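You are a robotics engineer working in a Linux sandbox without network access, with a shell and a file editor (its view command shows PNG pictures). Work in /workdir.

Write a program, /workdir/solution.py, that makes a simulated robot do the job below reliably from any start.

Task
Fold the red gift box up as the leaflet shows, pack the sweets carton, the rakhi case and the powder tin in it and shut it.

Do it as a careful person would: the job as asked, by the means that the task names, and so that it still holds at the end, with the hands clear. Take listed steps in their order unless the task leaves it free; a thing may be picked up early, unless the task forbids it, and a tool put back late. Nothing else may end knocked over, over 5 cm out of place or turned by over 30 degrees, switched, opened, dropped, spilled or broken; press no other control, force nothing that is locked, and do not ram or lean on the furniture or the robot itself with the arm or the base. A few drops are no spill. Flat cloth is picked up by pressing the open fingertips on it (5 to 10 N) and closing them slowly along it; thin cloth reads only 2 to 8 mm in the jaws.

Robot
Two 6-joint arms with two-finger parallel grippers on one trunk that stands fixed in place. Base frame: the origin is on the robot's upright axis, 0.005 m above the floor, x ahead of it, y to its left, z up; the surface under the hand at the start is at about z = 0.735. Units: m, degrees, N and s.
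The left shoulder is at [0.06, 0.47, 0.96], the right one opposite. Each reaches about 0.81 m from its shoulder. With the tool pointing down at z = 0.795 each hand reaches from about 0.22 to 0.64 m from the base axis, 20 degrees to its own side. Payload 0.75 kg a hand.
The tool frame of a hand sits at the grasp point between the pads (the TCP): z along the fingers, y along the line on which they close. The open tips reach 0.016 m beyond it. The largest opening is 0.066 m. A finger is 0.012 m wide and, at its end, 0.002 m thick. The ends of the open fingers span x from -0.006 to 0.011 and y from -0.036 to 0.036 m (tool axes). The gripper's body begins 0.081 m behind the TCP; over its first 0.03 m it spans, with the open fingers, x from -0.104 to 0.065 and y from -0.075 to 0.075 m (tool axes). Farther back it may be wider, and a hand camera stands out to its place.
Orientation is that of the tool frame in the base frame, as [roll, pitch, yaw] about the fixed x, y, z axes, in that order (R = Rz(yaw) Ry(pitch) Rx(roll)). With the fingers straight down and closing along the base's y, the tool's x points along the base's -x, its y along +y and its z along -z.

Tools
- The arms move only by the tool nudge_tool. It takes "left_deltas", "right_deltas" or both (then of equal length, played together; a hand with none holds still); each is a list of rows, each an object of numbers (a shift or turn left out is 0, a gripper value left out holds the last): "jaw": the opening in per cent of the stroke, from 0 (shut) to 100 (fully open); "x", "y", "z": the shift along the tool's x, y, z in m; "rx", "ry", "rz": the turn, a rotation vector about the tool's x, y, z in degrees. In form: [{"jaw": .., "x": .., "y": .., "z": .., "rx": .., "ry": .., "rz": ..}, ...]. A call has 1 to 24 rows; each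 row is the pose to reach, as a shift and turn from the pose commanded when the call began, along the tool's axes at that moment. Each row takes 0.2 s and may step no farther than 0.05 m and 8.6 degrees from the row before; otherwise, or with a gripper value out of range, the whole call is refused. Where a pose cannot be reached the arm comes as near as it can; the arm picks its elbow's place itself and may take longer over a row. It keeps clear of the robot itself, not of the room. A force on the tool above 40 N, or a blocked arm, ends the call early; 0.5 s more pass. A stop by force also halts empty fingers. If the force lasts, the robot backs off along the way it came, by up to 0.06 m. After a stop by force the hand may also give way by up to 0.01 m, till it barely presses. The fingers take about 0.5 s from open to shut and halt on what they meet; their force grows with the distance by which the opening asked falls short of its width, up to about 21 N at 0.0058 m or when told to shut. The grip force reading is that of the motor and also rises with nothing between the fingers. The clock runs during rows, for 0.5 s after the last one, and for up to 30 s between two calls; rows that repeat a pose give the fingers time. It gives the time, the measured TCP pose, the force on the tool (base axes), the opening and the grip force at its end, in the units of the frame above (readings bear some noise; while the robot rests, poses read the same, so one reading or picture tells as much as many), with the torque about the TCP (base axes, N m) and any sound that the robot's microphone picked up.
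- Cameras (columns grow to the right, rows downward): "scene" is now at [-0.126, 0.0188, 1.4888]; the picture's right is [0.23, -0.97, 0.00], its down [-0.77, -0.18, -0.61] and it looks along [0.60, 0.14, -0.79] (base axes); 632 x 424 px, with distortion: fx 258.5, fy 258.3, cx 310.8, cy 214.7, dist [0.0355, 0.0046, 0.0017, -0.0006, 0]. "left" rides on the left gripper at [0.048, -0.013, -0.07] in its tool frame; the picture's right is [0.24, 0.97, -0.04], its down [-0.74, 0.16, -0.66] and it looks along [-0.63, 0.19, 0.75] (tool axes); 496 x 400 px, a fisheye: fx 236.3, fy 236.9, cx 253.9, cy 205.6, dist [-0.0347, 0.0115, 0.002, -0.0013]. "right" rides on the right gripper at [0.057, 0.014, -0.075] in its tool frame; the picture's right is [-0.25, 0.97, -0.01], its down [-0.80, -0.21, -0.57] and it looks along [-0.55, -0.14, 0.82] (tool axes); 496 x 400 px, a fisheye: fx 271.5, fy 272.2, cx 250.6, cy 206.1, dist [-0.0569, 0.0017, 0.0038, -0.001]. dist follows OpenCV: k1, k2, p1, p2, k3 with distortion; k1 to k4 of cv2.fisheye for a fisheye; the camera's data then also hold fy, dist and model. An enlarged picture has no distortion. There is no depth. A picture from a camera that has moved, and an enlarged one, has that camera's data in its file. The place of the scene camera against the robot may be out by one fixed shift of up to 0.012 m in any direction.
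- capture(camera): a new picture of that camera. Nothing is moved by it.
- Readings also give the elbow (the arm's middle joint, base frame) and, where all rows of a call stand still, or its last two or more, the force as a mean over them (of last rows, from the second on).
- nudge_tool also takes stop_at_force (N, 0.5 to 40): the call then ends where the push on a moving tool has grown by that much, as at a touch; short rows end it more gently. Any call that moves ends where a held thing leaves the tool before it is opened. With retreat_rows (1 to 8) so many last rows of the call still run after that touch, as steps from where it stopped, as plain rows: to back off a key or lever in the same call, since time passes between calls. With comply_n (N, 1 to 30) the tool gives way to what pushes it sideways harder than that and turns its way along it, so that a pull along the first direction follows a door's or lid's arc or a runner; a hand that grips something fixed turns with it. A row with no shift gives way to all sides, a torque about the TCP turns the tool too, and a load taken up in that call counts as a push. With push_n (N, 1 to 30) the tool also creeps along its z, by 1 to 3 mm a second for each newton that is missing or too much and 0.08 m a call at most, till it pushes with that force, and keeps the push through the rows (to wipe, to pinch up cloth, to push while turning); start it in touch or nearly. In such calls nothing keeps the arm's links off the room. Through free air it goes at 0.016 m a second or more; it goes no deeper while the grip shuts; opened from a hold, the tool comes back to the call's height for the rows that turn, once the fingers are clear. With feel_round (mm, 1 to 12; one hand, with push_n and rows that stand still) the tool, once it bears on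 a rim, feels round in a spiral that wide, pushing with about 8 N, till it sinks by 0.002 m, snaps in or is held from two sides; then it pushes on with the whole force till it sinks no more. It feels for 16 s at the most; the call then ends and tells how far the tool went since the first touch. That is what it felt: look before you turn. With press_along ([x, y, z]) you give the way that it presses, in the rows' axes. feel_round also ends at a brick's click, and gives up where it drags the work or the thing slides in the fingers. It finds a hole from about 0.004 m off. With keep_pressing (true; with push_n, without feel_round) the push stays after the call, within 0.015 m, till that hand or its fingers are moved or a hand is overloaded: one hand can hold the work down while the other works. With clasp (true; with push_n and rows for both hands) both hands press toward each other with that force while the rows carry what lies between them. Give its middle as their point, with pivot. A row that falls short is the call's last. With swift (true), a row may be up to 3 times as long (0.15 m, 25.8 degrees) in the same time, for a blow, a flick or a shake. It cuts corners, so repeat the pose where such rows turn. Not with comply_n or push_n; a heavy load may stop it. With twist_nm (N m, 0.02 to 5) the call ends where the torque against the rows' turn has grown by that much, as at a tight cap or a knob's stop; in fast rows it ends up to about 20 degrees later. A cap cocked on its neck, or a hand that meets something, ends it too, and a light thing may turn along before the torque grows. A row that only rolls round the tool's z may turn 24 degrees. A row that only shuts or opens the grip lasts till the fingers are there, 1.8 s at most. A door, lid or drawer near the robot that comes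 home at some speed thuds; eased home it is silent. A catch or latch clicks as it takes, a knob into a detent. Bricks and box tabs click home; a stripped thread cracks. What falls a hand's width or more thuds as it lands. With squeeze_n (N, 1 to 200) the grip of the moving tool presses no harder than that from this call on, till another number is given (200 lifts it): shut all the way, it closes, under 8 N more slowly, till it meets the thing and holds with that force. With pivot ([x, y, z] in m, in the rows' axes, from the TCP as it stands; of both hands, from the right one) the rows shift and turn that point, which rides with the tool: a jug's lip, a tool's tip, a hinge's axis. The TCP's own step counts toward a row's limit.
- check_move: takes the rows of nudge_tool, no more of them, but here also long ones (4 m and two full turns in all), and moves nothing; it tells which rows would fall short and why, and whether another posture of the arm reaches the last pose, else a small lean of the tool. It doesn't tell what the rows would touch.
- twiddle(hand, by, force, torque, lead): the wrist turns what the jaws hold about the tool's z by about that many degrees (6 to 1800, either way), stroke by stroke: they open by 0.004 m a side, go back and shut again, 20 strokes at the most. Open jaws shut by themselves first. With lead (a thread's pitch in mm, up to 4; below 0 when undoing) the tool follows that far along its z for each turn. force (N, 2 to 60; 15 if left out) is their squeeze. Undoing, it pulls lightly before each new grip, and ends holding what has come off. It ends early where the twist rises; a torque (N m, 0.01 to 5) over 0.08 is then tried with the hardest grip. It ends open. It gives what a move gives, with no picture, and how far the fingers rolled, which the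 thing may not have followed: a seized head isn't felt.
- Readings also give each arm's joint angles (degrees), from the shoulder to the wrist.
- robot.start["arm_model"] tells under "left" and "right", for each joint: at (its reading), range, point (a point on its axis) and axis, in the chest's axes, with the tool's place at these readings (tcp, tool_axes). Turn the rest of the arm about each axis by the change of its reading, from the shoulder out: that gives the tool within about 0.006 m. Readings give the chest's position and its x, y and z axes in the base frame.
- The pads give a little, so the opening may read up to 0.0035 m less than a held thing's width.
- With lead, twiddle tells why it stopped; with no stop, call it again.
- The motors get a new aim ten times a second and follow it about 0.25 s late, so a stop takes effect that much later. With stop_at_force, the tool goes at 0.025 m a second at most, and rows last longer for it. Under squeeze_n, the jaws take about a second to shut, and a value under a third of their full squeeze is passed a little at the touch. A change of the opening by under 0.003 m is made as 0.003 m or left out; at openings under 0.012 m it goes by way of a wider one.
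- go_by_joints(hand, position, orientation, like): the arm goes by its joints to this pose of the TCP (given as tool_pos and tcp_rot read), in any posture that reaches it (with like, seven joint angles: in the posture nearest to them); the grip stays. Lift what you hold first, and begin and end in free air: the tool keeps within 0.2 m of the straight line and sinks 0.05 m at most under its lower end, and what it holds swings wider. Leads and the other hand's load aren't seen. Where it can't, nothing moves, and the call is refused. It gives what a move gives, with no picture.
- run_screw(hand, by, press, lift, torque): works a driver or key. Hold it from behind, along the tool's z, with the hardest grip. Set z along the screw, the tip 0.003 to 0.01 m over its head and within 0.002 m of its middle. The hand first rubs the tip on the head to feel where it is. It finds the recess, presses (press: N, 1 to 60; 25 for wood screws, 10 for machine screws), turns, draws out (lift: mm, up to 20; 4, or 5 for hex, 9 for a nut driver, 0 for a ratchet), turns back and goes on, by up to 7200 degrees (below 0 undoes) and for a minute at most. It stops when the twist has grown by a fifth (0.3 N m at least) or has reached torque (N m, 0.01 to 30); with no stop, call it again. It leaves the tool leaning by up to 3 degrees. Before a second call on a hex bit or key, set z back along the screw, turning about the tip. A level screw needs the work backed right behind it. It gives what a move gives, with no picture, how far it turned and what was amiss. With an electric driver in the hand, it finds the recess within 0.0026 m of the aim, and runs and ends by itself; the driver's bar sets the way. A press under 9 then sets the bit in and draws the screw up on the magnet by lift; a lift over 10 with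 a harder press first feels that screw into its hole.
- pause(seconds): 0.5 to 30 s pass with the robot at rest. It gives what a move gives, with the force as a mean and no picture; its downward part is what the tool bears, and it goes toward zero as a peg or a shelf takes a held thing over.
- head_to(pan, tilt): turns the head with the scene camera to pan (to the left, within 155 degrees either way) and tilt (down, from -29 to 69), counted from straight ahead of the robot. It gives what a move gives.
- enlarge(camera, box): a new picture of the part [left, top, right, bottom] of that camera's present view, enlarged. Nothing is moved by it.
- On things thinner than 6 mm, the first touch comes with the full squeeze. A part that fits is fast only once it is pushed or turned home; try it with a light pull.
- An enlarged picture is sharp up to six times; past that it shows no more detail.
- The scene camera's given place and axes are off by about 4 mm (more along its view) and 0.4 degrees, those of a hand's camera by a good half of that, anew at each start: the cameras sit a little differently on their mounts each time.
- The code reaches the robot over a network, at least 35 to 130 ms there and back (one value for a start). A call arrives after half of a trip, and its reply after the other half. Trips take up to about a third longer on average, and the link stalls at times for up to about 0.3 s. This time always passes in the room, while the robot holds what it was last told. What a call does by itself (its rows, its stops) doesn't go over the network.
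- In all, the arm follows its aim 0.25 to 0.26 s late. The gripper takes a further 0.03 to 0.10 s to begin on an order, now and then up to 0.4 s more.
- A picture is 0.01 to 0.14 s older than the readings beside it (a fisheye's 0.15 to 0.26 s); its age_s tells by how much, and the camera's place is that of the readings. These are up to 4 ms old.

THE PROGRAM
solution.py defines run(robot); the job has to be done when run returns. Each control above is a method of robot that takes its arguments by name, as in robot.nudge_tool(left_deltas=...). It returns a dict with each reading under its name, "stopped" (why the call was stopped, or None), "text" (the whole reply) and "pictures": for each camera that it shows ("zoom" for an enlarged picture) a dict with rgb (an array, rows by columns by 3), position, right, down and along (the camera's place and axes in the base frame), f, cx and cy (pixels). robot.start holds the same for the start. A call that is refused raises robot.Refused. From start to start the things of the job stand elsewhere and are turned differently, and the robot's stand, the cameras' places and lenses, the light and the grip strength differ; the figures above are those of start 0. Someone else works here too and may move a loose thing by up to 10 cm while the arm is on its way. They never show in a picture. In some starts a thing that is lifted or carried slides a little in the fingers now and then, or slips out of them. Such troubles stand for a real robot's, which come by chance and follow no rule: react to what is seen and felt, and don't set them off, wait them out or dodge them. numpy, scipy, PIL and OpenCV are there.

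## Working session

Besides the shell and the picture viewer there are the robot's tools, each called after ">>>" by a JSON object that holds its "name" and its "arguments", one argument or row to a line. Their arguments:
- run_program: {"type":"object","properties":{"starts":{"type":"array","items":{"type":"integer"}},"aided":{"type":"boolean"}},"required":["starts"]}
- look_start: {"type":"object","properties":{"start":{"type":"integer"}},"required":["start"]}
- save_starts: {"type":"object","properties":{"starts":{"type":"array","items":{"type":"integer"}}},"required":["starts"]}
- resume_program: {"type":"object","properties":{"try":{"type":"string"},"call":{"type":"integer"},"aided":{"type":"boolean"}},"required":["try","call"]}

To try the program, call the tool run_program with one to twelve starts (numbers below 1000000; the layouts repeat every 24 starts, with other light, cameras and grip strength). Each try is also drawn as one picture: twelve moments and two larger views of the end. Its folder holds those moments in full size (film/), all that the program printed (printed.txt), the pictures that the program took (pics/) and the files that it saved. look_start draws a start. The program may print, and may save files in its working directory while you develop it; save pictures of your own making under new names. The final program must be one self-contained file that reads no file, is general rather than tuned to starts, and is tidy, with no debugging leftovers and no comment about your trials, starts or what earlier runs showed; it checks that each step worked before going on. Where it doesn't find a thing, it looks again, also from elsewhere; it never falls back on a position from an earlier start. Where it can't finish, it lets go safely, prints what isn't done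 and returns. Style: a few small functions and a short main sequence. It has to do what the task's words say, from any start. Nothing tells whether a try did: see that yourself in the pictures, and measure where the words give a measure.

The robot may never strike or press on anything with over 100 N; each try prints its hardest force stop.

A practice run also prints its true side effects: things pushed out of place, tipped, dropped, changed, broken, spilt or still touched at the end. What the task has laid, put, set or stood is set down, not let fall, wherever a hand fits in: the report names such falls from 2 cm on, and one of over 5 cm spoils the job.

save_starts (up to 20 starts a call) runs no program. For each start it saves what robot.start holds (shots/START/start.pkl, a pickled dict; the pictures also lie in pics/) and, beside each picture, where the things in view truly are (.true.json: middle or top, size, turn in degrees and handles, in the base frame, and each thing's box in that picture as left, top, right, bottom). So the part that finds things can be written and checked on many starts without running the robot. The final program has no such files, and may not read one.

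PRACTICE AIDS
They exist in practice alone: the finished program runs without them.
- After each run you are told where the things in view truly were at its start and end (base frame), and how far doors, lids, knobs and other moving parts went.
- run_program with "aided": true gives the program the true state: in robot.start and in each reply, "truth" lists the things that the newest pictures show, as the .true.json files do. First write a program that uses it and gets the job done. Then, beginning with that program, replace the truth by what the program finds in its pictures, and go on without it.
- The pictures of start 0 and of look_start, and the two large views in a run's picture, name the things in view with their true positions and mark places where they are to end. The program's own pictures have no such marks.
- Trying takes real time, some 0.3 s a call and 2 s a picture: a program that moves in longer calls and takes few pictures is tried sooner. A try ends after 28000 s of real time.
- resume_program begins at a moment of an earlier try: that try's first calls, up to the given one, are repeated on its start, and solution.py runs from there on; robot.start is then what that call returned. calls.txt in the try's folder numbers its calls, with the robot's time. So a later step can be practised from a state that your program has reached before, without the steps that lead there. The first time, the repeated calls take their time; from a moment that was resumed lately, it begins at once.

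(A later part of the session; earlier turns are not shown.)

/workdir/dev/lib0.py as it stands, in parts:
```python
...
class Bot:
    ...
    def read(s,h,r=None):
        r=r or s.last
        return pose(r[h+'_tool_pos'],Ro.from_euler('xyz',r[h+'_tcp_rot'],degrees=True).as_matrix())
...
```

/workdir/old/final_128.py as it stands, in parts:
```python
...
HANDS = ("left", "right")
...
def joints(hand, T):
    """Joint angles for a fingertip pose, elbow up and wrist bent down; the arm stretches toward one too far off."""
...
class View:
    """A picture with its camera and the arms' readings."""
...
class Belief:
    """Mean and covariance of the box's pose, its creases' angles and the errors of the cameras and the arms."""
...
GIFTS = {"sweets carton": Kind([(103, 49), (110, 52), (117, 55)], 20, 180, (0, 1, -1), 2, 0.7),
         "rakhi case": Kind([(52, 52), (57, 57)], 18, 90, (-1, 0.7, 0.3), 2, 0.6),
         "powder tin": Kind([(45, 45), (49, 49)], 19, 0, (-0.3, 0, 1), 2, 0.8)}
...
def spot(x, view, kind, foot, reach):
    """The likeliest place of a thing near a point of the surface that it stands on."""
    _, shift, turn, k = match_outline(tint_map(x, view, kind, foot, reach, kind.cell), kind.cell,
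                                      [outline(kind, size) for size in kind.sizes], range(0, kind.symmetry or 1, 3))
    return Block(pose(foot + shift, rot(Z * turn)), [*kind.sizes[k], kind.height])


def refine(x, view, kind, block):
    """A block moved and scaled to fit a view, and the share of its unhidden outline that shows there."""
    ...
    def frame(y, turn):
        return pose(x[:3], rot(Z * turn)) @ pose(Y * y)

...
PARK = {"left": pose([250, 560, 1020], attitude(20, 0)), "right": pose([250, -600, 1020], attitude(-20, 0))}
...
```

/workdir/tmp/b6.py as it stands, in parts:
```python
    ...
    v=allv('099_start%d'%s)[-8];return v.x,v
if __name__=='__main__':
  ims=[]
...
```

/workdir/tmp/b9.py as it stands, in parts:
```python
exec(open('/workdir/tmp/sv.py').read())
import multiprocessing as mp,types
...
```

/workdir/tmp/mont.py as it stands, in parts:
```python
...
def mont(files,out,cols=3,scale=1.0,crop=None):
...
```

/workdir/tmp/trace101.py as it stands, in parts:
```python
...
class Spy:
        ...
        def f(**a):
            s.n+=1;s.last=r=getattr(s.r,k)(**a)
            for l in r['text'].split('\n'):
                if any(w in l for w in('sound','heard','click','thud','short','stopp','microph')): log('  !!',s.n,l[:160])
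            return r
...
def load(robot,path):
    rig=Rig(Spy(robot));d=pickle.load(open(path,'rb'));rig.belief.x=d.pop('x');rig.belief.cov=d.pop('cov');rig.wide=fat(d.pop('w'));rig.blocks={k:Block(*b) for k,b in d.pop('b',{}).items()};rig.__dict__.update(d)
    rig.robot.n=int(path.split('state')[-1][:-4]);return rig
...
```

```bash
cd /workdir && cat src/c_motion.py; cat tmp/probe.py
```

```text
# ---------------------------------------------------------------- moving

class Failed(Exception):
    """A step did not work."""


def require(condition, complaint):
    if not condition:
        raise Failed(complaint)


DECK = Block(pose([DECK_EDGE - 500, 0, 0]), [1000, 3000, DECK_TOP])
PLENTY = 25
ASTRAY = 13
FLIPS = np.eye(4), pose(R=rot(180 * Z))


def attitude(azimuth, lean, roll=0):
    """Fingers pointing down, leaning so that they point toward an azimuth, rolled about their length."""
    return rot(Z * azimuth) @ rot(-Y * lean) @ rot(Z * roll) @ DOWN


def lean_of(T):
    return np.degrees(np.arccos(np.clip(-T[2, 2], -1, 1)))


def raised(T, height):
    return pose(Z * height) @ T


def bearing(v):
    return np.degrees(np.arctan2(v[1], v[0]))


def shortfall(margins):
    return (np.maximum(PLENTY - np.asarray(margins), 0) ** 3).sum()


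PARK = {"left": pose([250, 560, 1020], attitude(20, 0)), "right": pose([250, -600, 1020], attitude(-20, 0))}


class Rig:
    """The robot, with its arms' sag, friction and calibration errors made up for, and what it knows of the table."""

    def __init__(self, robot):
        self.robot, self.reply, self.belief = robot, robot.start, Belief()
        self.wide, self.table, self.blocks, self.heard, self.retrying = None, None, {}, "", False
        self.command, self.sure, self.aim, self.heading, self.push, self.bias = {}, {}, {}, {}, {}, {}
        for hand in HANDS:
            self.restart(hand, self.reading(hand))

    def restart(self, hand, command):
        self.command[hand], self.sure[hand], self.aim[hand] = command, True, self.q(hand)
        self.heading[hand], self.push[hand], self.bias[hand] = np.zeros(6), np.zeros(3), np.zeros(6)

    def lose_track(self, hand, push=(0, 0, 0)):
        """The robot has changed an arm's command: estimate it from where the arm is."""
        self.restart(hand, self.command_for(hand, self.q(hand), push, 0))
        self.sure[hand] = False

    def reading(self, hand):
        R = Rotation.from_euler("xyz", self.reply[hand + "_tcp_rot"], degrees=True).as_matrix()
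        return pose(1000 * np.array(self.reply[hand + "_tool_pos"]), R) @ pose(TCP_TO_TIP)

    def q(self, hand):
        return joints(hand, self.reading(hand))

    def tip(self, hand):
        return true_tip(self.belief.x, hand, self.q(hand))

    def aimed(self, hand):
        return true_tip(self.belief.x, hand, self.aim[hand])

    def lag(self, hand):
        return norm((self.tip(hand) - self.aimed(hand))[:3, 3])

    def opening(self, hand):
        return 1000 * self.reply[hand + "_grip_width"]

    def solve(self, hand, T):
        return joints(hand, inv(arm_base(self.belief.x, hand)) @ T) - self.belief.x[ERRORS[hand]][12:]

    def view(self, camera, window=None):
        reply = self.robot.enlarge(camera=camera, box=window) if window else self.robot.capture(camera=camera)
        picture = reply["pictures"]["zoom" if window else camera]
        return View(camera, picture, {h: self.q(h) for h in HANDS}, {h: self.opening(h) for h in HANDS})

    def close_up(self, point, half):
        """An enlarged picture from the head around a point."""
        u, v = self.wide.pixels(apply(inv(camera_pose(self.belief.x, self.wide)), point))
        height, width = self.wide.rgb.shape[:2]
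        u, v = int(np.clip(u, 1.5 * half, width - 1.5 * half)), int(np.clip(v, half, height - half))
        return self.view("scene", [u - 3 * half // 2, v - half, u + 3 * half // 2, v + half])

    def overview(self):
        return self.close_up(apply(self.belief.box, (0, -55, 25)), 64)

    def look(self, *hands, doubts=(), shift=4):
        """Update the belief from the head and some hands, searching for the box if need be; returns how far it has moved."""
        belief, before = self.belief, self.belief.box
        views = [self.overview()] + [self.view(hand) for hand in hands]
        belief.loosen(shift, shift / 2, hands)
        if belief.update(views, doubts) <= SEEN:
            believed, belief.x = belief.x, locate(belief.x, self.view("scene"), range(-45, 46, 3), 160)
            belief.loosen(10, 4)
            if belief.update([self.overview()] + views[1:], doubts, FOUND) <= FOUND:
                belief.x = believed
                require(belief.update(views, doubts, FOUND) > FOUND, "the box doesn't look as it should")
        return norm(apply(belief.box, PANELS["floor"][1]) - apply(before, PANELS["floor"][1]), axis=1).max()

    def other_arm(self, hand, poses=()):
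        """Balls that fill the arm which is not this hand's, where it is and at some poses to come."""
        other = OTHER[hand]
        balls = [arm_balls(other, joints(other, T), self.opening(other)) for T in [self.aimed(other), *poses]]
        return [np.concatenate(part) for part in zip(*balls)]

    def margins(self, hand, T, opening=66, other=None, force=0):
        """The margins that a pose leaves to the joints' ends, the table, the deck, the arm's foot, the things and the other arm.

        The command that presses down with a force has to clear the deck as well."""
        q = joints(hand, T)
        (centres, foot), (radii, foot_radius) = ((part[:-7], part[-1]) for part in arm_balls(hand, q, opening))
        bulky = radii > 20
        margins = [(q[2] - 32) * 1.5, (68 - q[1]) * 5, (170 - q[2]) * 3, min(q[4] - 14, 122 - q[4]) * 2, 166 - abs(q[[3, 5]]).max(),
                   3 * (605 - norm(apply(T, -WRIST_TO_TIP) - SHOULDER[hand])), (centres[:, 2] - radii)[bulky].min() - self.belief.x[2] - 5,
                   (DECK.distance(centres) - radii).min(), (norm(centres - foot, axis=1) - radii).min() - foot_radius + 5]
        margins += [(block.distance(centres[bulky]) - radii[bulky]).min() for block in self.blocks.values()]
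        if force:
            strained = arm_balls(hand, q - 1.6 * sag_and_friction(hand, q, -force * Z)[0], opening)[0][:-7]
            margins.append((DECK.distance(strained) - radii).min() + 3)
        if other:
            margins.append((norm(centres[:, None] - other[0], axis=2) - radii[:, None] - other[1]).min() - 8)
        return margins

    def cramp(self, hand, poses, *conditions):
        return shortfall(np.min([self.margins(hand, T, *conditions) for T in poses], axis=0))

    def on_table(self, points):
        """How far points lie, at the least, inside the ground that is known to be table."""
        return min(cv2.pointPolygonTest(self.table, (float(x), float(y)), True) for x, y, _ in points)

    def wait(self, seconds):
        self.reply = self.robot.pause(seconds=seconds)

    def command_for(self, hand, q, push, heading):
        """The pose to command so that the joints, coming with a heading, rest at q while the fingertips push."""
        sag, friction = sag_and_friction(hand, q, push)
        return chain(hand, q - sag + friction * heading + self.bias[hand])[0]

    def stages(self, hand, path, step, jaws):
        """A path, with an opening at each pose, cut into short steps; the hand stays the way round that it is."""
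        stages = [(self.aimed(hand), self.opening(hand))]
        for T, jaw in zip(path, jaws):
            start, opening = stages[-1]
            T = max((T @ flip for flip in FLIPS), key=lambda P: np.vdot(start[:3, :3], P[:3, :3]))
            n = max(norm((T - start)[:3, 3]) / step, norm(rotvec(inv(start) @ T)) / min(7, 1.2 * step),
                    abs(self.solve(hand, T) - self.solve(hand, start)).max() / 10)
            stages += [(blend(start, T, t), opening + t * (jaw - opening)) for t in np.linspace(0, 1, int(n - 1e-6) + 2)[1:]]
        return stages[1:]

    def rows(self, hand, path, step, jaw=None, push=(0, 0, 0)):
        """The commands that take the fingertips along a path and then push with a force.

        jaw is the opening to take at once, or a list of openings to pass through, one for each pose."""
        stages = [(T, opening if np.ndim(jaw) else jaw, self.push[hand] if norm(push) else push)
                  for T, opening in self.stages(hand, path, step, jaw if np.ndim(jaw) else [0] * len(path))]
        commands = [(self.command[hand], None)]
        for T, opening, force in stages + [(*stages[-1][:2], push)] * (not np.allclose(stages[-1][2], push)):
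            before, q = (self.aim[hand], self.push[hand]), self.solve(hand, T)
            strain = sag_and_friction(hand, q, before[1])[0] - sag_and_friction(hand, q, force)[0]
            heading = np.clip(self.heading[hand] + (q - before[0] + strain) / 0.06, -1, 1)
            if step < 10 and norm((self.command_for(hand, *before, heading) - commands[-1][0])[:3, 3]) > 4:
                commands.append((self.command_for(hand, *before, heading), None))
            commands.append((self.command_for(hand, q, force, heading), opening))
            self.aim[hand], self.push[hand], self.heading[hand] = q, np.array(force, float), heading
        rows = []
        for (A, _), (B, opening) in zip(commands, commands[1:]):
            n = int(max(norm((B - A)[:3, 3]) / 46, norm(rotvec(inv(A) @ B)) / 8.3)) + 1
            rows += [(blend(A, B, (i + 1) / n), opening) for i in range(n)]
        return rows

    def send(self, hand, rows, **options):
        while rows:
            shifts = [inv(self.command[hand] @ pose(-TCP_TO_TIP)) @ T @ pose(-TCP_TO_TIP) for T, _ in rows[:24]]
            n = np.argmax([norm(rotvec(D)) > 100 for D in shifts] + [True])
            self.reply = self.robot.nudge_tool(**{hand + "_deltas": [delta(D, jaw) for D, (_, jaw) in zip(shifts[:n], rows)]}, **options)
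            self.command[hand], rows = rows[n - 1][0], rows[n:]
            self.heard += "".join(line for line in self.reply["text"].splitlines() if "heard" in line)
            stopped, short = self.reply["stopped"], "out of reach" in self.reply["text"]
            if stopped:
                for halted in HANDS:
                    self.lose_track(halted)
                raise Failed(stopped)
            if short and not np.allclose(shifts, np.eye(4)):
                self.lose_track(hand, self.push[hand])
                raise Failed(f"the {hand} arm fell short")
            if short:  # a strained wrist gives way as the jaws open
                relaxed = self.command_for(hand, self.q(hand), np.zeros(3), 0)
                self.command[hand], self.sure[hand] = pose(self.command[hand][:3, 3], relaxed[:3, :3]), False

    def move(self, hand, *path, step=25.0, jaw=None, squeeze=25, push=(0, 0, 0), rest=0):
        rows = self.rows(hand, path, step, jaw, push)
        self.send(hand, rows + rows[-1:] * rest, **({} if jaw is None else {"squeeze_n": squeeze}))

    def grip(self, hand, opening, squeeze=25):
        """Open or shut the jaws where they are; returns the opening."""
        self.send(hand, [(self.command[hand], opening)] * 3, squeeze_n=squeeze)
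        return self.opening(hand)

    def clear_height(self):
        """Above this height the fingertips pass over the box and the gifts."""
        return max(edges_in_space(self.belief.x)[0][:, 2].max() + 35, self.belief.x[2] + 75)

    def eased(self, hand, T):
        """A pose in free air, shifted and turned about the fingertips as far as the joints and the tall things need."""
        for _ in range(4):
            out = apply(T, -WRIST_TO_TIP) - SHOULDER[hand]
            T = pose(unit(out * [1, 1, 0]) * min(0, 590 - norm(out))) @ T
            q = joints(hand, T)
            T[:3, :3] = chain(hand, np.r_[q[:3], np.clip(q[3:], (-165, 16, -165), (165, 120, 165))])[0][:3, :3]
            for block in [DECK] + [block for block in self.blocks.values() if block.size[2] > 100]:
                gaps = (block.distance(apply(T, HAND_BALLS[:, :3]) + np.eye(4, 3)[:, None]) - HAND_BALLS[:, 3]).min(1)
                T[:3, 3] += (gaps[:3] - gaps[3]) * max(0, 5 - gaps[3])
        return T

    def across(self, hand, start, end, step=1000):
        """Poses along a straight line, turning the way that the joints allow."""
        first, last = (joints(hand, self.eased(hand, T)) for T in (start, end))
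        n = int(max(abs(last - first).max() / 30, norm((end - start)[:3, 3]) / step))
        return [self.eased(hand, pose((start + t * (end - start))[:3, 3], chain(hand, first + t * (last - first))[0][:3, :3]))
                for t in np.linspace(0, 1, n + 2)]

    def travel(self, hand, T, **options):
        """Go up, across and down to a pose; by way of the parking place if the commanded pose is in doubt."""
        if not self.sure[hand] and T is not PARK[hand]:
            self.park(hand)
        start, end = (raised(P, max(0, self.clear_height() - P[2, 3])) for P in (self.aimed(hand), T))
        self.move(hand, *self.across(hand, start, end), T, step=40, **options)

    def settle(self, hand, within=0.7):
        """In free air, correct the command until the fingertips are where they should be."""
        goal = self.aimed(hand)
        require(self.lag(hand) < ASTRAY, f"the {hand} hand isn't where it was sent")
        for _ in range(3):
            if self.lag(hand) < within:
                break
            friction = sag_and_friction(hand, self.q(hand))[1]
            lead = self.aim[hand] - self.q(hand) + friction * self.heading[hand]
            self.heading[hand] = np.clip(lead / friction, -1, 1)
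            self.bias[hand] += lead - friction * self.heading[hand]
            self.aim[hand] = self.q(hand)
            self.move(hand, goal, step=9)

    def withdraw(self, hand, distance=50):
        self.move(hand, self.eased(hand, self.aimed(hand) @ pose(-distance * Z)), rest=1)

    def parked(self, hand):
        return norm((self.aimed(hand) - PARK[hand])[:3, 3]) < 60

    def park(self, hand):
        if not self.parked(hand):
            self.travel(hand, PARK[hand])
        if not self.sure[hand]:
            self.home(hand)

    def home(self, hand):
        """Go by the joints to the parking place, which also makes the commanded pose known."""
        T = PARK[hand]
        self.reply = self.robot.go_by_joints(hand=hand, position=(apply(T, -TCP_TO_TIP) / 1000).tolist(),
                                             orientation=Rotation.from_matrix(T[:3, :3]).as_euler("xyz", degrees=True).tolist(),
                                             like=np.insert(joints(hand, T), 2, 0).tolist())
        self.restart(hand, T)


def delta(D, jaw):
    row = dict(zip(("x", "y", "z", "rx", "ry", "rz"), map(float, [*D[:3, 3] / 1000, *rotvec(D)])))
    return row if jaw is None else row | {"jaw": float(np.clip(jaw / 0.66, 0, 100))}


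def let_go(rig):
    """Open the jaws a little, draw both hands back and park them."""
    for hand in HANDS:
        with suppress(Failed, rig.robot.Refused):
            if not rig.parked(hand) and rig.opening(hand) > 0.4:
                rig.grip(hand, rig.opening(hand) + 16)
    for hand in HANDS[::-1]:
        for _ in range(5):
            with suppress(Failed, rig.robot.Refused):
                if not rig.parked(hand):
                    rig.withdraw(hand, 40)
                    lag = rig.lag(hand)
                    rig.lose_track(hand)
                    require(lag < ASTRAY, "the hand is still held up")
                rig.park(hand)
                break


def run(robot):
    T={}
    for z in robot.enlarge(camera='scene',box=[270,160,420,260]),robot.capture(camera='left'),robot.capture(camera='right'):
        T.update({t['name'][13:]:t['now'] for t in z['truth'] if 'now' in t and any(k in t['name'] for k in('front','top','inner','side'))})
    print(T,robot.start['left_force'],robot.start['right_force'],robot.start['right_tool_pos'])
```

```bash
cd /workdir && cat > tmp/pn.py <<'P'
import glob
def pics(run):
    calls=[int(l.split()[0]) for l in open(f'/workdir/runs/{run}/calls.txt') if l[0].isdigit() and l.split()[3] in('capture','enlarge')]
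    F=sorted(glob.glob(f'/workdir/runs/{run}/pics/*.png'),key=lambda f:int(f.split('/')[-1].split('_')[0]))
    F=[f for f in F if not f.split('/')[-1].startswith('000')]
    assert len(F)==len(calls),(len(F),len(calls))
    return dict(zip(calls,F))
if __name__=='__main__':
    import sys,cv2
    sys.path.insert(0,'/workdir/tmp');from mont import mont
    out,cols=sys.argv[1:3];ims=[]
    for a in sys.argv[3:]:
        if 'start' in a: P=pics(a);r=a;continue
        lo,hi=(a.split('-')*2)[:2]
        for c in range(int(lo),int(hi)+1):
            if c in P:
                im=cv2.imread(P[c]);w=1400//int(cols);im=cv2.resize(im,(w,w*im.shape[0]//im.shape[1]),interpolation=cv2.INTER_AREA)
                cv2.putText(im,f'{r[-3:]} call {c}',(3,14),0,.5,(0,255,255),1);ims.append(im)
    mont(ims,out,int(cols))
P
python3 tmp/pn.py tmp/m.png 4 129_start742 484-528 545
```

```text
(no output)
```

View /workdir/tmp/m.png

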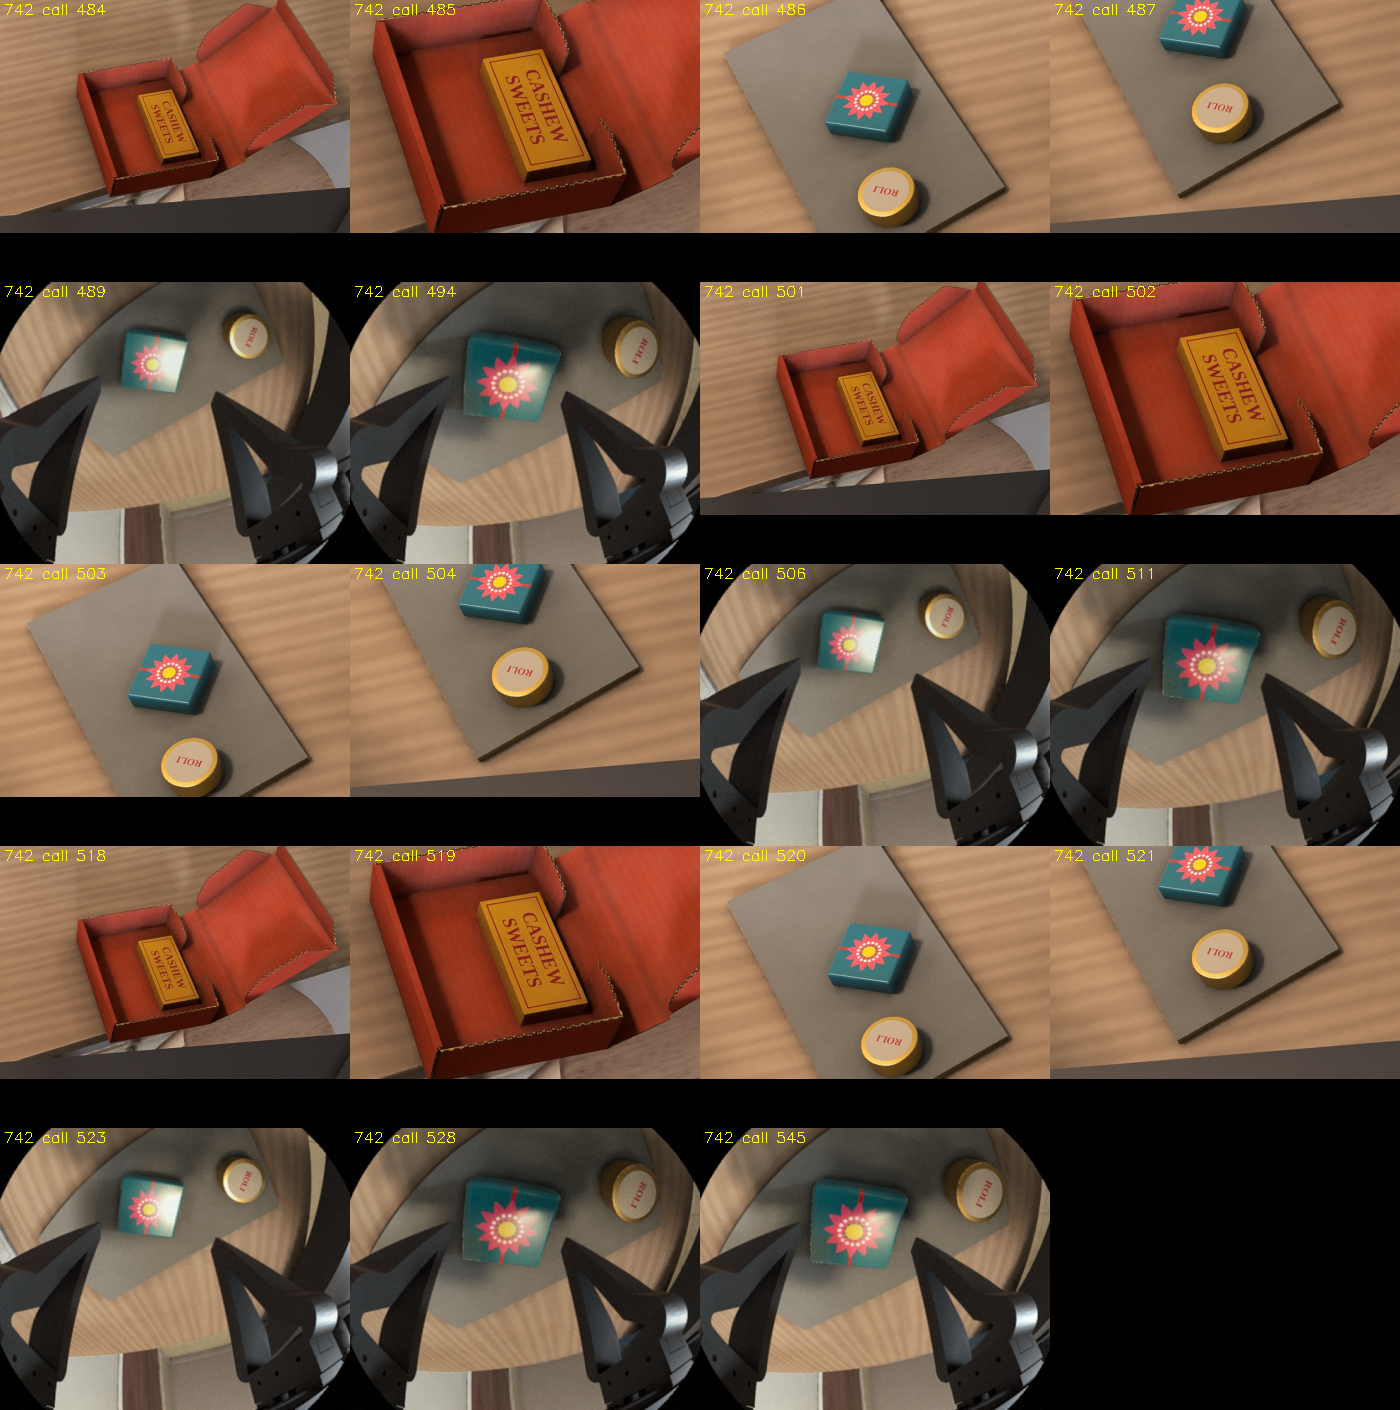

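```bash
cd /workdir && cat src/b_wares.py src/d_survey.py; cat > solution.py <<'P'
def run(robot):
    print(robot.start['text'])
    z=robot.capture(camera='left')
    print([t for t in z['truth'] if 'rakhi' in t['name']])
P
```

```text
# A kind of thing is known by the outline of its top, inside which a weighted sum of red, green and blue is the higher.
Kind = namedtuple("Kind", "sizes height symmetry tint cell enough")
GIFTS = {"sweets carton": Kind([(103, 49), (110, 52), (117, 55)], 20, 180, (0, 1, -1), 2, 0.7),
         "rakhi case": Kind([(52, 52), (57, 57)], 18, 90, (-1, 0.7, 0.3), 2, 0.6),
         "powder tin": Kind([(45, 45), (49, 49)], 19, 0, (-0.3, 0, 1), 2, 0.8)}
BOARD = Kind(list(product((266, 280, 294), (141, 151, 161))), 9, 180, None, 3, 0.25)
TIN_LABEL = 0.82
LEAFLET, LEAFLET_LEAN = np.array([120, 424, 400]), 30


def map_points(centre, reach, cell):
    steps = np.arange(-(reach // cell), reach // cell + 1) * cell
    return centre + grid(steps, steps)


def tint_map(x, view, kind, foot, reach, cell):
    """A map of the measure by which a kind of top stands out, blank where the box hides it; under a hand it may glare white."""
    points = map_points(foot + Z * kind.height, reach + int(norm(kind.sizes[-1]) / 2), cell)
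    rgb, eye = colours_at(x, view, points), camera_pose(x, view)[:3, 3]
    depth, _ = cast(panel_frames(pose(4 * Z) @ box_pose(x), dict(zip(CREASES, x[FOLDS]))), eye, (points - eye).reshape(-1, 3))
    glare = 2 * np.maximum(rgb.min(-1) - 215, 0) * (view.camera in HANDS)
    return np.where(depth.reshape(points.shape[:2]) < 1, np.nan, rgb @ kind.tint + glare)


def outline(kind, size):
    """Points round a top, or round the pale label on a round one, and their inward normals."""
    if not kind.symmetry:
        out = np.array([rot(Z * angle)[0] for angle in range(0, 360, 6)])
        return out * size[0] / 2 * TIN_LABEL, -out
    corners = np.array([(1, 1, 0), (-1, 1, 0), (-1, -1, 0), (1, -1, 0), (1, 1, 0)]) * [*size[:2], 0] / 2
    rows = np.array([(a + unit(b - a) * t, np.cross(Z, unit(b - a)))
                     for a, b in zip(corners, corners[1:]) for t in np.arange(2, norm(b - a) - 1, 2)])
    return rows[:, 0], rows[:, 1]


def match_outline(tint, cell, shapes, turns):
    """Where on a map one of some outlines best follows its steps: score, shift from the middle, turn and number of the outline."""
    slope = np.nan_to_num(np.dstack(np.gradient(cv2.GaussianBlur(tint.astype(np.float32), (3, 3), 0))))
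    slope /= norm(slope, axis=2, keepdims=True) + 5
    half = int(max(norm(points, axis=1).max() for points, _ in shapes) / cell) + 1
    matches = []
    for (k, (points, normals)), turn in product(enumerate(shapes), turns):
        template, R = np.zeros((2 * half + 1, 2 * half + 1, 2), np.float32), rot(Z * turn)[:2]
        np.add.at(template, tuple(np.round(R @ points.T / cell + half).astype(int)), normals @ R.T / len(points))
        _, score, _, (j, i) = cv2.minMaxLoc(cv2.matchTemplate(slope, template, cv2.TM_CCORR))
        matches.append((score, [(i + half - len(tint) // 2) * cell, (j + half - len(tint) // 2) * cell, 0], turn, k))
    return max(matches)


def spot(x, view, kind, foot, reach):
    """The likeliest place of a thing near a point of the surface that it stands on."""
    _, shift, turn, k = match_outline(tint_map(x, view, kind, foot, reach, kind.cell), kind.cell,
                                      [outline(kind, size) for size in kind.sizes], range(0, kind.symmetry or 1, 3))
    return Block(pose(foot + shift, rot(Z * turn)), [*kind.sizes[k], kind.height])


def refine(x, view, kind, block):
    """A block moved and scaled to fit a view, and the share of its unhidden outline that shows there."""
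    points, normals = outline(kind, block.size)
    tint = tint_map(x, view, kind, block.frame[:3, 3], 15, 1)

    def changed(change):
        scale = 1 + change[3] / block.size[0]
        return Block(block.frame @ pose([*change[:2], 0], rot(Z * change[2] * bool(kind.symmetry))), block.size * [scale, scale, 1])

    def either_side(change, gap):
        new = changed(change)
        rings = points * new.size / block.size + Z * kind.height + np.multiply.outer([gap, -gap], normals)
        cells = apply(new.frame, rings) - block.frame[:3, 3] + len(tint) // 2
        return map_coordinates(tint, np.moveaxis(cells, -1, 0)[:2], order=1, cval=np.nan)

    def misfit(change, gaps):
        steps = [np.nan_to_num(np.subtract(*either_side(change, gap))) for gap in gaps]
        return -sum((step / (abs(step) + 20)).mean() for step in steps) + (change[3] / 30) ** 2

    change = np.zeros(4)
    for gaps in (4, 2), (2, 0.7):
        change = minimize(misfit, change, (gaps,), "Nelder-Mead",
                          options={"initial_simplex": change + gaps[1] * np.eye(5, 4), "xatol": 0.05, "fatol": 1e-3}).x
    inside, outside = either_side(change, 1.5)
    return changed(change), (inside > np.maximum(outside + 10, -15)).mean() / max(np.isfinite(inside + outside).mean(), 0.7)


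def find_board(x, view, gifts, middle):
    """The board under the gifts, known by how the hue close round them differs from that farther off; or None."""
    points = map_points(middle, 240, BOARD.cell)
    rgb, gap = colours_at(x, view, points), np.min([gift.distance(points, 2) for gift in gifts], axis=0)
    hue, shown = unit(rgb), unhidden(x, view, points.reshape(-1, 3)).reshape(gap.shape) & (gap > 8)
    near, far = (np.median(hue[shown & (redness(rgb) < view.red) & ring], axis=0) for ring in (abs(gap - 16) < 6, abs(gap - 82) < 18))
    likeness = np.where(shown, 30 * np.clip((hue - far) @ unit(near - far) / norm(near - far), 0.1, 0.9), np.nan)
    score, shift, turn, k = match_outline(likeness, BOARD.cell, [outline(BOARD, size) for size in BOARD.sizes], range(0, 180, 2))
    frame = pose(middle + shift - Z * BOARD.height, rot(Z * turn))
    return Block(frame, [*BOARD.sizes[k], BOARD.height]) if score > BOARD.enough else None


def find_leaflet(x, view):
    """The leaflet, a pale board that stands behind the box, as a block that leans back from its foot; or None."""
    centre, cell = np.array([680, x[1], x[2]]), 3
    rgb = colours_at(x, view, map_points(centre, 450, cell))
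    pale = 100 * rgb[..., 2] / (rgb.max(-1) + 1) + 60 * np.log(rgb[..., 2] + 30)
    pale[cv2.dilate(np.uint8(redness(rgb) > view.red), np.ones((5, 5))) > 0] = np.nan
    foot = grid([0], np.arange(-LEAFLET[1] / 2, LEAFLET[1] / 2, 2))[0]
    score, shift, turn, _ = match_outline(pale, cell, [(foot, foot * 0 + X)], np.arange(-45, 45, 1.5))
    frame = pose(centre + shift, rot(Z * turn) @ rot(Y * LEAFLET_LEAN)) @ pose(X * LEAFLET[0] / 2)
    return Block(frame, LEAFLET + 20 * Y) if score > 0.3 else None


def find_wall(x, view):
    """The wall along the table's right edge, as a block: it begins at the line that best parts two even surfaces."""
    def frame(y, turn):
        return pose(x[:3], rot(Z * turn)) @ pose(Y * y)

    def contrast(edge):
        points = apply(frame(*edge), grid(range(0, 500, 10), [60, 10, -10, -40]))
        pixels = view.pixels(apply(inv(camera_pose(x, view)), points))
        light = np.log(view.colours(pixels) + 10)
        steps = norm(np.diff(light - 0.7 * light.mean(2, keepdims=True), axis=1), axis=2)
        shown = cv2.remap(bright, pixels.astype(np.float32), None, cv2.INTER_NEAREST).all(1)
        return np.tanh(steps @ [-15, 15, -15])[shown].sum()

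    bright = cv2.erode(np.uint8(view.rgb.max(2) > 60), np.ones((9, 9)))
    edge = max(product(range(-900, -480, 6), range(-30, 31, 2)), key=contrast)
    return Block(frame(*edge) @ pose((0, -250, -100)), (2000, 500, 2000))


# ---------------------------------------------------------------- getting to know the table

LOOKOUTS = {"right": [((0, -60, 150), 0, 0, -45), ((20, 30, 90), 0, 0, -125), ((0, -30, 70), 80, 30, -165), ((20, -150, 80), 0, 0, -20),
                      ((0, -200, 110), 60, 45, -80), ((-30, -30, 70), -90, 30, 150), ((0, 20, 70), 0, 0, 125), ((0, -60, 60), 0, 25, 0)],
            "left": [((-20, 140, 150), 0, 15, 40), ((0, 80, 90), 0, 25, 0), ((-50, 100, 90), -45, 45, 40), ((-30, 120, 100), 0, 15, 110),
                     ((-30, 100, 90), 50, 35, 10), ((-30, 120, 100), 0, 15, -100), ((-50, 100, 100), -20, 45, -80)]}


def find_blank(rig):
    """Park the arms and find the flat blank and the leaflet from the head."""
    for hand in HANDS:
        rig.home(hand)
    for pan in (-5, -30, 20):
        rig.reply, rig.belief = rig.robot.head_to(pan=pan, tilt=54), Belief()
        rig.wide = rig.view("scene")
        rig.belief.x = locate(rig.belief.x, rig.wide, range(-180, 180, 4), 500)
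        if rig.belief.update([rig.overview()]) > SEEN and (leaflet := find_leaflet(rig.belief.x, rig.wide)):
            rig.blocks = {"leaflet": leaflet, "wall": find_wall(rig.belief.x, rig.wide)}
            return
    raise Failed("the flat box and its leaflet aren't in sight")


def lookout(rig, hand, point, turn, lean, roll):
    """A pose over the blank, drawn toward the arm's own ground as far as need be."""
    point = apply(rig.belief.box, point)
    inward = unit((SHOULDER[hand] - point) * [1, 1, 0])
    poses = [pose(point + inward * nearer + X * aside, attitude(bearing(-inward) + turn, lean, roll * share))
             for nearer, aside, share in product(range(0, 200, 30), (0, 40, -40), (1, 0.8))]
    return min(poses, key=lambda T: rig.cramp(hand, [T]) + 30 * norm(T[:3, 3] - point))


def calibrate(rig, hand):
    """Learn an arm's errors from its camera's pictures of the box."""
    def edges_in_place():
        rig.park(hand)
        return (abs(find_edges(belief.x, rig.overview(), 3)[2]) < 1).sum()

    belief, views = rig.belief, []
    x, before = belief.x, edges_in_place()
    for place in LOOKOUTS[hand]:
        rig.travel(hand, lookout(rig, hand, *place), jaw=66, rest=2)
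        views.append(rig.view(hand))
        x, cov, share = belief.fit(views, (40, 30, 20, 10, 5, 3, 2)[min(len(views), 3) - 1:], x)
    require(edges_in_place() > 0.7 * before, "the box was moved")
    require(share > SEEN, f"the {hand} hand's camera doesn't see the box")
    belief.x, belief.cov = x, cov


def ground(rig, point, name):
    """The point under another at which a gift would stand: on the table, the board or another gift."""
    tops = [block.frame[2, 3] + block.size[2] for other, block in rig.blocks.items()
            if other not in (name, "leaflet") and block.distance(point, 2) < 0]
    return np.array([*point[:2], max(tops, default=rig.belief.x[2])])


def sight(rig, name, view, point, reach, slack=0):
    """Search a view for a gift around a point and note its place; returns whether enough of it, less some slack, shows there."""
    block = spot(rig.belief.x, view, GIFTS[name], point, reach)
    foot = ground(rig, block.frame[:3, 3], name) if "board" in rig.blocks else point
    if abs(foot[2] - point[2]) > 2:
        block = spot(rig.belief.x, view, GIFTS[name], foot, 30)
    block, share = refine(rig.belief.x, view, GIFTS[name], block)
    line_of_sight = np.linspace(camera_pose(rig.belief.x, view), block.frame, 60)[:, :3, 3]
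    if found := share > GIFTS[name].enough - slack and rig.blocks["leaflet"].distance(line_of_sight).min() > -10:
        rig.blocks[name] = block
    return found


def find_gift(rig, name):
    """Whether the head finds a gift: where it was, else where it seems to be, else anywhere on the table."""
    def places():
        for hand in HANDS:
            rig.park(hand)
            if name in rig.blocks:
                yield rig.blocks[name].frame[:3, 3]
        middle = np.array([450, 0, rig.belief.x[2] + BOARD.height])
        yield spot(rig.belief.x, rig.view("scene"), GIFTS[name], middle, 450).frame[:3, 3]
        for point in middle + grid((-100, 120), (120, -120, 360, -360)).reshape(-1, 3):
            yield spot(rig.belief.x, rig.close_up(point, 60), GIFTS[name], point, 130).frame[:3, 3]

    return any(sight(rig, name, rig.close_up(point, 36), point, 40) for point in places())


def survey(rig):
    """Find the box, calibrate the right arm on it, and find the other things; between them all there is table."""
    find_blank(rig)
    calibrate(rig, "right")
    x = rig.belief.x
    for name in GIFTS:
        require(find_gift(rig, name), f"the {name} isn't in sight")
    gifts = [rig.blocks[name] for name in GIFTS]
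    middle = np.mean([gift.frame[:3, 3] for gift in gifts], axis=0)
    board = find_board(x, rig.close_up(middle, 64), gifts, middle)
    require(board, "the board under the gifts isn't in sight")
    rig.blocks |= {"board": board, "leaflet": find_leaflet(x, rig.wide) or rig.blocks["leaflet"]}
    points = np.r_[edges_in_space(x)[0], board.footprint(), rig.blocks["leaflet"].footprint()]
    rig.table = cv2.convexHull(np.float32(points[:, :2]))
```

>>> {"name": "resume_program", "arguments": {
  "try": "129_start742",
  "call": 496,
  "aided": true
}}

```text
start 742: the program ran to its end; ended at 920 s after 1 calls; force stops 0; side effects: gift rakhi is still touched; picture: runs/130_start742/film.png
truly, at the start (base frame, m): red gift box middle [0.403, -0.061, 0.746], turned 166.0 degrees; sweets carton middle [0.45, 0.287, 0.763], turned 124.0 degrees; red gift box inside top [0.403, -0.062, 0.747], turned 166.0 degrees; rakhi case middle [0.38, 0.233, 0.763], turned 75.0 degrees; powder tin middle [0.291, 0.208, 0.763], turned 72.0 degrees; red gift box right side middle [0.29, -0.033, 0.746], turned to 0.0 degrees (shut 90.0, open 0.0); red gift box front wall middle [0.428, 0.037, 0.746], turned to -0.0 degrees (shut 90.0, open 0.0); red gift box right front ear middle [0.314, 0.066, 0.746], turned to -0.0 degrees (shut 90.0, open 0.0); red gift box back wall middle [0.379, -0.159, 0.746], turned to -0.0 degrees (shut 90.0, open 0.0); red gift box right back ear middle [0.266, -0.13, 0.746], turned to 0.0 degrees (shut 90.0, open 0.0); red gift box wall top middle [0.434, 0.064, 0.746], turned to -0.0 degrees (shut 90.0, open 0.0); red gift box inner wall middle [0.441, 0.092, 0.746], turned to -0.0 degrees (shut 90.0, open 0.0); red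 gift box left side middle [0.517, -0.089, 0.746], turned to -0.0 degrees (shut 90.0, open 0.0); red gift box left front ear middle [0.541, 0.009, 0.746], turned to -0.0 degrees (shut 90.0, open 0.0); red gift box left back ear middle [0.492, -0.186, 0.746], turned to 0.0 degrees (shut 90.0, open 0.0); red gift box lid middle [0.356, -0.253, 0.746], turned to -0.0 degrees (shut 90.0, open 0.0)
truly, at the end (base frame, m): red gift box middle [0.333, -0.212, 0.746], turned -173.0 degrees; sweets carton middle [0.336, -0.251, 0.757], turned -173.0 degrees; red gift box inside top [0.333, -0.214, 0.747], turned -173.0 degrees; rakhi case middle [0.378, 0.233, 0.762], turned 76.0 degrees; powder tin middle [0.291, 0.208, 0.763], turned 72.0 degrees; small project board middle [0.378, 0.245, 0.749], turned -60.0 degrees; red gift box lid flap middle [0.356, -0.411, 0.905], turned to 60.9 degrees (shut 90.0, open 0.0); red gift box right lid wing middle [0.262, -0.371, 0.846], turned to 87.4 degrees (shut 90.0, open 0.0); red gift box lid middle [0.352, -0.374, 0.831], turned to 14.2 degrees (shut 90.0, open 0.0); red gift box left lid wing middle [0.438, -0.35, 0.846], turned to 87.0 degrees (shut 90.0, open 0.0); gift box leaflet middle [0.726, 0.083, 0.877], turned -78.0 degrees; red gift box front wall middle [0.324, -0.138, 0.772], turned to 89.5 degrees (shut 90.0, open 0.0); red gift box wall top middle [0.324, -0.14, 0.798], turned to 87.3 degrees (shut 90.0, open 0.0); red gift box right back ear middle [0.278, -0.294, 0.772], turned to 85.6 degrees (shut 90.0, open 0.0); red gift box back wall middle [0.344, -0.308, 0.761], turned to 35.8 degrees (shut 90.0, open 0.0); red gift box left side middle [0.423, -0.202, 0.772], turned to 89.2 degrees (shut 90.0, open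 0.0)
truly, parts that move: red gift box right side turns from 90 (shut) to 0 (open) degrees: 0 at the start, 0 to 142.6 on the way, 89.2 at the end; red gift box front wall turns from 90 (shut) to 0 (open) degrees: -0 at the start, -2.6 to 90.6 on the way, 89.5 at the end; red gift box right front ear turns from 90 (shut) to 0 (open) degrees: -0 at the start, -10.1 to 143 on the way, 89.6 at the end; red gift box back wall turns from 90 (shut) to 0 (open) degrees: -0 at the start, -2.4 to 86.7 on the way, 35.8 at the end; red gift box right back ear turns from 90 (shut) to 0 (open) degrees: 0 at the start, -10.1 to 142.6 on the way, 85.6 at the end; red gift box wall top turns from 90 (shut) to 0 (open) degrees: -0 at the start, -4.3 to 90.9 on the way, 87.3 at the end; red gift box inner wall turns from 90 (shut) to 0 (open) degrees: -0 at the start, -0.3 to 128.4 on the way, 91.9 at the end; red gift box left side turns from 90 (shut) to 0 (open) degrees: -0 at the start, -0 to 141.2 on the way, 89.2 at the end
time_s: 919.7
left_tool_pos: [0.3771, 0.2313, 0.775]
left_tcp_rot: [-178.3, -3.4, -99.6]
left_force: [3.7, -3.3, 8.5]
left_mean force: [2.64, -1.6, 5.56]
left_moment: [0.34, 0.31, -0.11]
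left_grip_width: 0.0529
left_grasp_force: 15.8
left_joint angles: [35.8, 27.0, 0.0, 111.9, 3.7, 38.1, 113.4]
left_elbow: [0.2129, 0.359, 1.2001]
right_tool_pos: [0.2527, -0.6022, 1.0363]
right_tcp_rot: [179.7, 0.6, 155.7]
right_force: [-4.5, 4.2, -4.3]
right_mean force: [-4.52, 3.76, -5.32]
right_moment: [-0.11, -0.18, -0.06]
right_grip_width: 0.0618
right_grasp_force: 0.2
right_joint angles: [-34.8, -23.9, 0.0, 118.2, 0.4, 85.2, -10.5]
right_elbow: [0.005, -0.432, 1.258]
left joints allow a turn about the tool's z of: [290.0, -60.0]
chest position: [-0.0003, 0.0001, 0.96]
chest axes: [[1.0, 0.0, 0.0002], [0.0, 1.0, 0.0], [-0.0002, 0.0, 1.0]]
head pan, tilt: [-5.0, 54.0]
[{'name': 'rakhi case', 'centre': [0.378, 0.233, 0.762], 'size': [0.054, 0.054, 0.019], 'yaw': 76.0, 'tilt': 0, 'foot_top_z': [0.753, 0.772]}]
```

```bash
cd /workdir && ./fin
```

```text
 1850 11754 90159 solution.py
```

```bash
cd /workdir && python3 - <<'P'
import glob,json,numpy as np,collections
S=collections.defaultdict(dict)
for f in glob.glob('shots/*/pics/*.true.json'):
    j=json.load(open(f));j=j if isinstance(j,list) else j.get('things',j)
    for t in j:
        if t['name'] in('rakhi case','sweets carton','powder tin'): S[t['name']][f.split('/')[1]]=t['size']
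for n,d in S.items():
    a=np.array(list(d.values()))*1000;print(n,len(a),a.min(0),a.max(0))
P
grep -n "class View" -A32 src/b_vision.py; grep -n "class Belief" -A22 src/b_vision.py; ls tmp/*.py | tr '\n' ' ' | cut -c1-1500
```

```text
sweets carton 112 [102.  48.  18.] [117.  55.  22.]
rakhi case 112 [51. 51. 17.] [59. 59. 19.]
powder tin 112 [44. 44. 18.] [50. 50. 21.]
7:class View:
8-    """A picture with its camera and the arms' readings."""
9-
10-    def __init__(self, camera, picture, q, openings):
11-        self.camera, self.data, self.q, self.openings = camera, picture, dict(q), dict(openings)
12-        self.rgb = cv2.GaussianBlur(picture["rgb"].astype(np.float32), (0, 0), 0.7)
13-        self.red = np.clip(0.55 * np.percentile(redness(self.rgb), 98), 0.2, 0.3)
14-        self.votes = np.where(redness(self.rgb) > self.red, 1, -1 * (self.rgb.max(2) > 90))
15-        u, _, vt = np.linalg.svd(np.array([picture["right"], picture["down"], picture["along"]]).T)
16-        self.mount = pose(1000 * np.array(picture["position"]), u @ vt)
17-        if camera in HANDS:
18-            self.mount = inv(chain(camera, q[camera])[0]) @ self.mount
19-
20-    def pixels(self, points):
21-        """Where points, given in the camera's axes, show."""
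22-        x, y, z = np.moveaxis(points, -1, 0)
23-        model, k = self.data.get("model"), self.data.get("dist")
24-        if model == "fisheye":
25-            r = np.hypot(x, y) + 1e-9
26-            t = np.minimum(np.arctan2(r, z), 1.6)
27-            s = t * (1 + k[0] * t ** 2 + k[1] * t ** 4 + k[2] * t ** 6 + k[3] * t ** 8) / r
28-            a, b = x * s, y * s
29-        else:
30-            a, b = x / np.maximum(z, 1e-3), y / np.maximum(z, 1e-3)
31-            if model:
32-                r = a * a + b * b
33-                s = 1 + k[0] * r + k[1] * r * r + k[4] * r ** 3
34-                a, b = a * s + 2 * k[2] * a * b + k[3] * (r + 2 * a * a), b * s + k[2] * (r + 2 * b * b) + 2 * k[3] * a * b
35-        return np.stack([self.data["f"] * a + self.data["cx"], self.data.get("fy", self.data["f"]) * b + self.data["cy"]], -1)
36-
37-    def colours(self, pixels):
38-        return cv2.remap(self.rgb, pixels.astype(np.float32), None, cv2.INTER_LINEAR)
39-
205:class Belief:
206-    """Mean and covariance of the box's pose, its creases' angles and the errors of the cameras and the arms."""
207-
208-    def __init__(self):
209-        arm = [2, 2, 2, 0.25, 0.25, 0.25, 3, 3, 3, 0.4, 0.4, 0.4, 0.5, 0.6, 0.6, 3, 2.5, 3]
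210-        self.x = np.r_[450, 0, 735, np.zeros(59)]
211-        self.cov = np.diag(np.square([30, 30, 10, 0.01, 0.01, 5] + [0.01] * 14 + [7, 7, 8, 0.4, 0.4, 0.4] + arm + arm))
212-
213-    @property
214-    def box(self):
215-        return pose(self.x[:3], rot(Z * self.x[5]))
216-
217-    @property
218-    def frames(self):
219-        return panel_frames(box_pose(self.x), self.angles)
220-
221-    @property
222-    def angles(self):
223-        return dict(zip(CREASES, self.x[FOLDS]))
224-
225-    def expect(self, name, angle, spread):
226-        i = STATE.index(name)
227-        self.x[i], self.cov[i], self.cov[:, i] = angle, 0, 0
tmp/a1.py tmp/a2.py tmp/a3.py tmp/a4.py tmp/a5.py tmp/a6.py tmp/a7.py tmp/a8.py tmp/b1.py tmp/b2.py tmp/b3.py tmp/b4.py tmp/b5.py tmp/b6.py tmp/b7.py tmp/b8.py tmp/b9.py tmp/ba.py tmp/ba2.py tmp/ba3.py tmp/ba4.py tmp/bias.py tmp/cal.py tmp/cal2.py tmp/d5.py tmp/data.py tmp/e.py tmp/ends.py tmp/f_fold_draft.py tmp/fin.py tmp/fin2.py tmp/g.py tmp/geo.py tmp/id.py tmp/id2.py tmp/keep.py tmp/l1.py tmp/l2.py tmp/last.py tmp/lay.py tmp/leaf.py tmp/lm.py tmp/mont.py tmp/mv.py tmp/mv1.py tmp/mv2.py tmp/mv3.py tmp/mv4.py tmp/plan.py tmp/pn.py tmp/probe.py tmp/q.py tmp/q1.py tmp/q2.py tmp/q3.py tmp/q4.py tmp/q5.py tmp/r.py tmp/r2.py tmp/rec.py tmp/rec2.py tmp/solution_084.py tmp/st.py tmp/sub.py tmp/sv.py tmp/t.py tmp/t1.py tmp/t2.py tmp/t3.py tmp/t4.py tmp/tab.py tmp/tip.py tmp/trace101.py tmp/tt.py tmp/v.py tmp/x103.py tmp/x104.py tmp/x105.py tmp/x107.py tmp/x108.py tmp/x111.py tmp/x112.py tmp/x117.py tmp/x119.py tmp/x124.py 
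```

```bash
cd /workdir && cmp solution.py old/final_128.py && cat > tmp/sz.py <<'P'
import sys,json,glob
sys.path[:0]=['/workdir','/workdir/tmp']
exec('\n'.join(open(f).read() for f in sorted(glob.glob('/workdir/src/*.py'))))
from pn import pics
def load(f):
    d=json.load(open(f[:-4]+'.json'));d['rgb']=cv2.imread(f)[...,::-1].copy()
    return View('scene',d,{h:joints(h,PARK[h]) for h in HANDS},{h:66 for h in HANDS})
if __name__=='__main__':
    P=pics('129_start742');x=Belief().x;x[:3]=333,-212,746
    for c in 486,503,520,537:
        v=load(P[c])
        for z in 753,756:
            k=GIFTS['rakhi case'];b=spot(x,v,k,np.array([380,233,z]),40);r,s=refine(x,v,k,b)
            print(c,z,b.size,r.size.round(1),r.frame[:3,3].round(1),round(s,2))
P
python3 tmp/sz.py
```

```text
486 753 [57. 57. 18.] [60.6 60.6 18. ] [368.8 225.  753. ] 0.91
486 756 [57. 57. 18.] [60.4 60.4 18. ] [366.7 224.1 756. ] 0.91
503 753 [57. 57. 18.] [60.5 60.5 18. ] [367.1 225.4 753. ] 0.9
503 756 [57. 57. 18.] [60.3 60.3 18. ] [365.  224.4 756. ] 0.91
520 753 [57. 57. 18.] [60.5 60.5 18. ] [366.6 225.5 753. ] 0.9
520 756 [57. 57. 18.] [60.2 60.2 18. ] [364.5 224.5 756. ] 0.91
537 753 [57. 57. 18.] [54. 54. 18.] [367.9 228.8 753. ] 0.95
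537 756 [57. 57. 18.] [60.3 60.3 18. ] [361.8 225.2 756. ] 0.9
```

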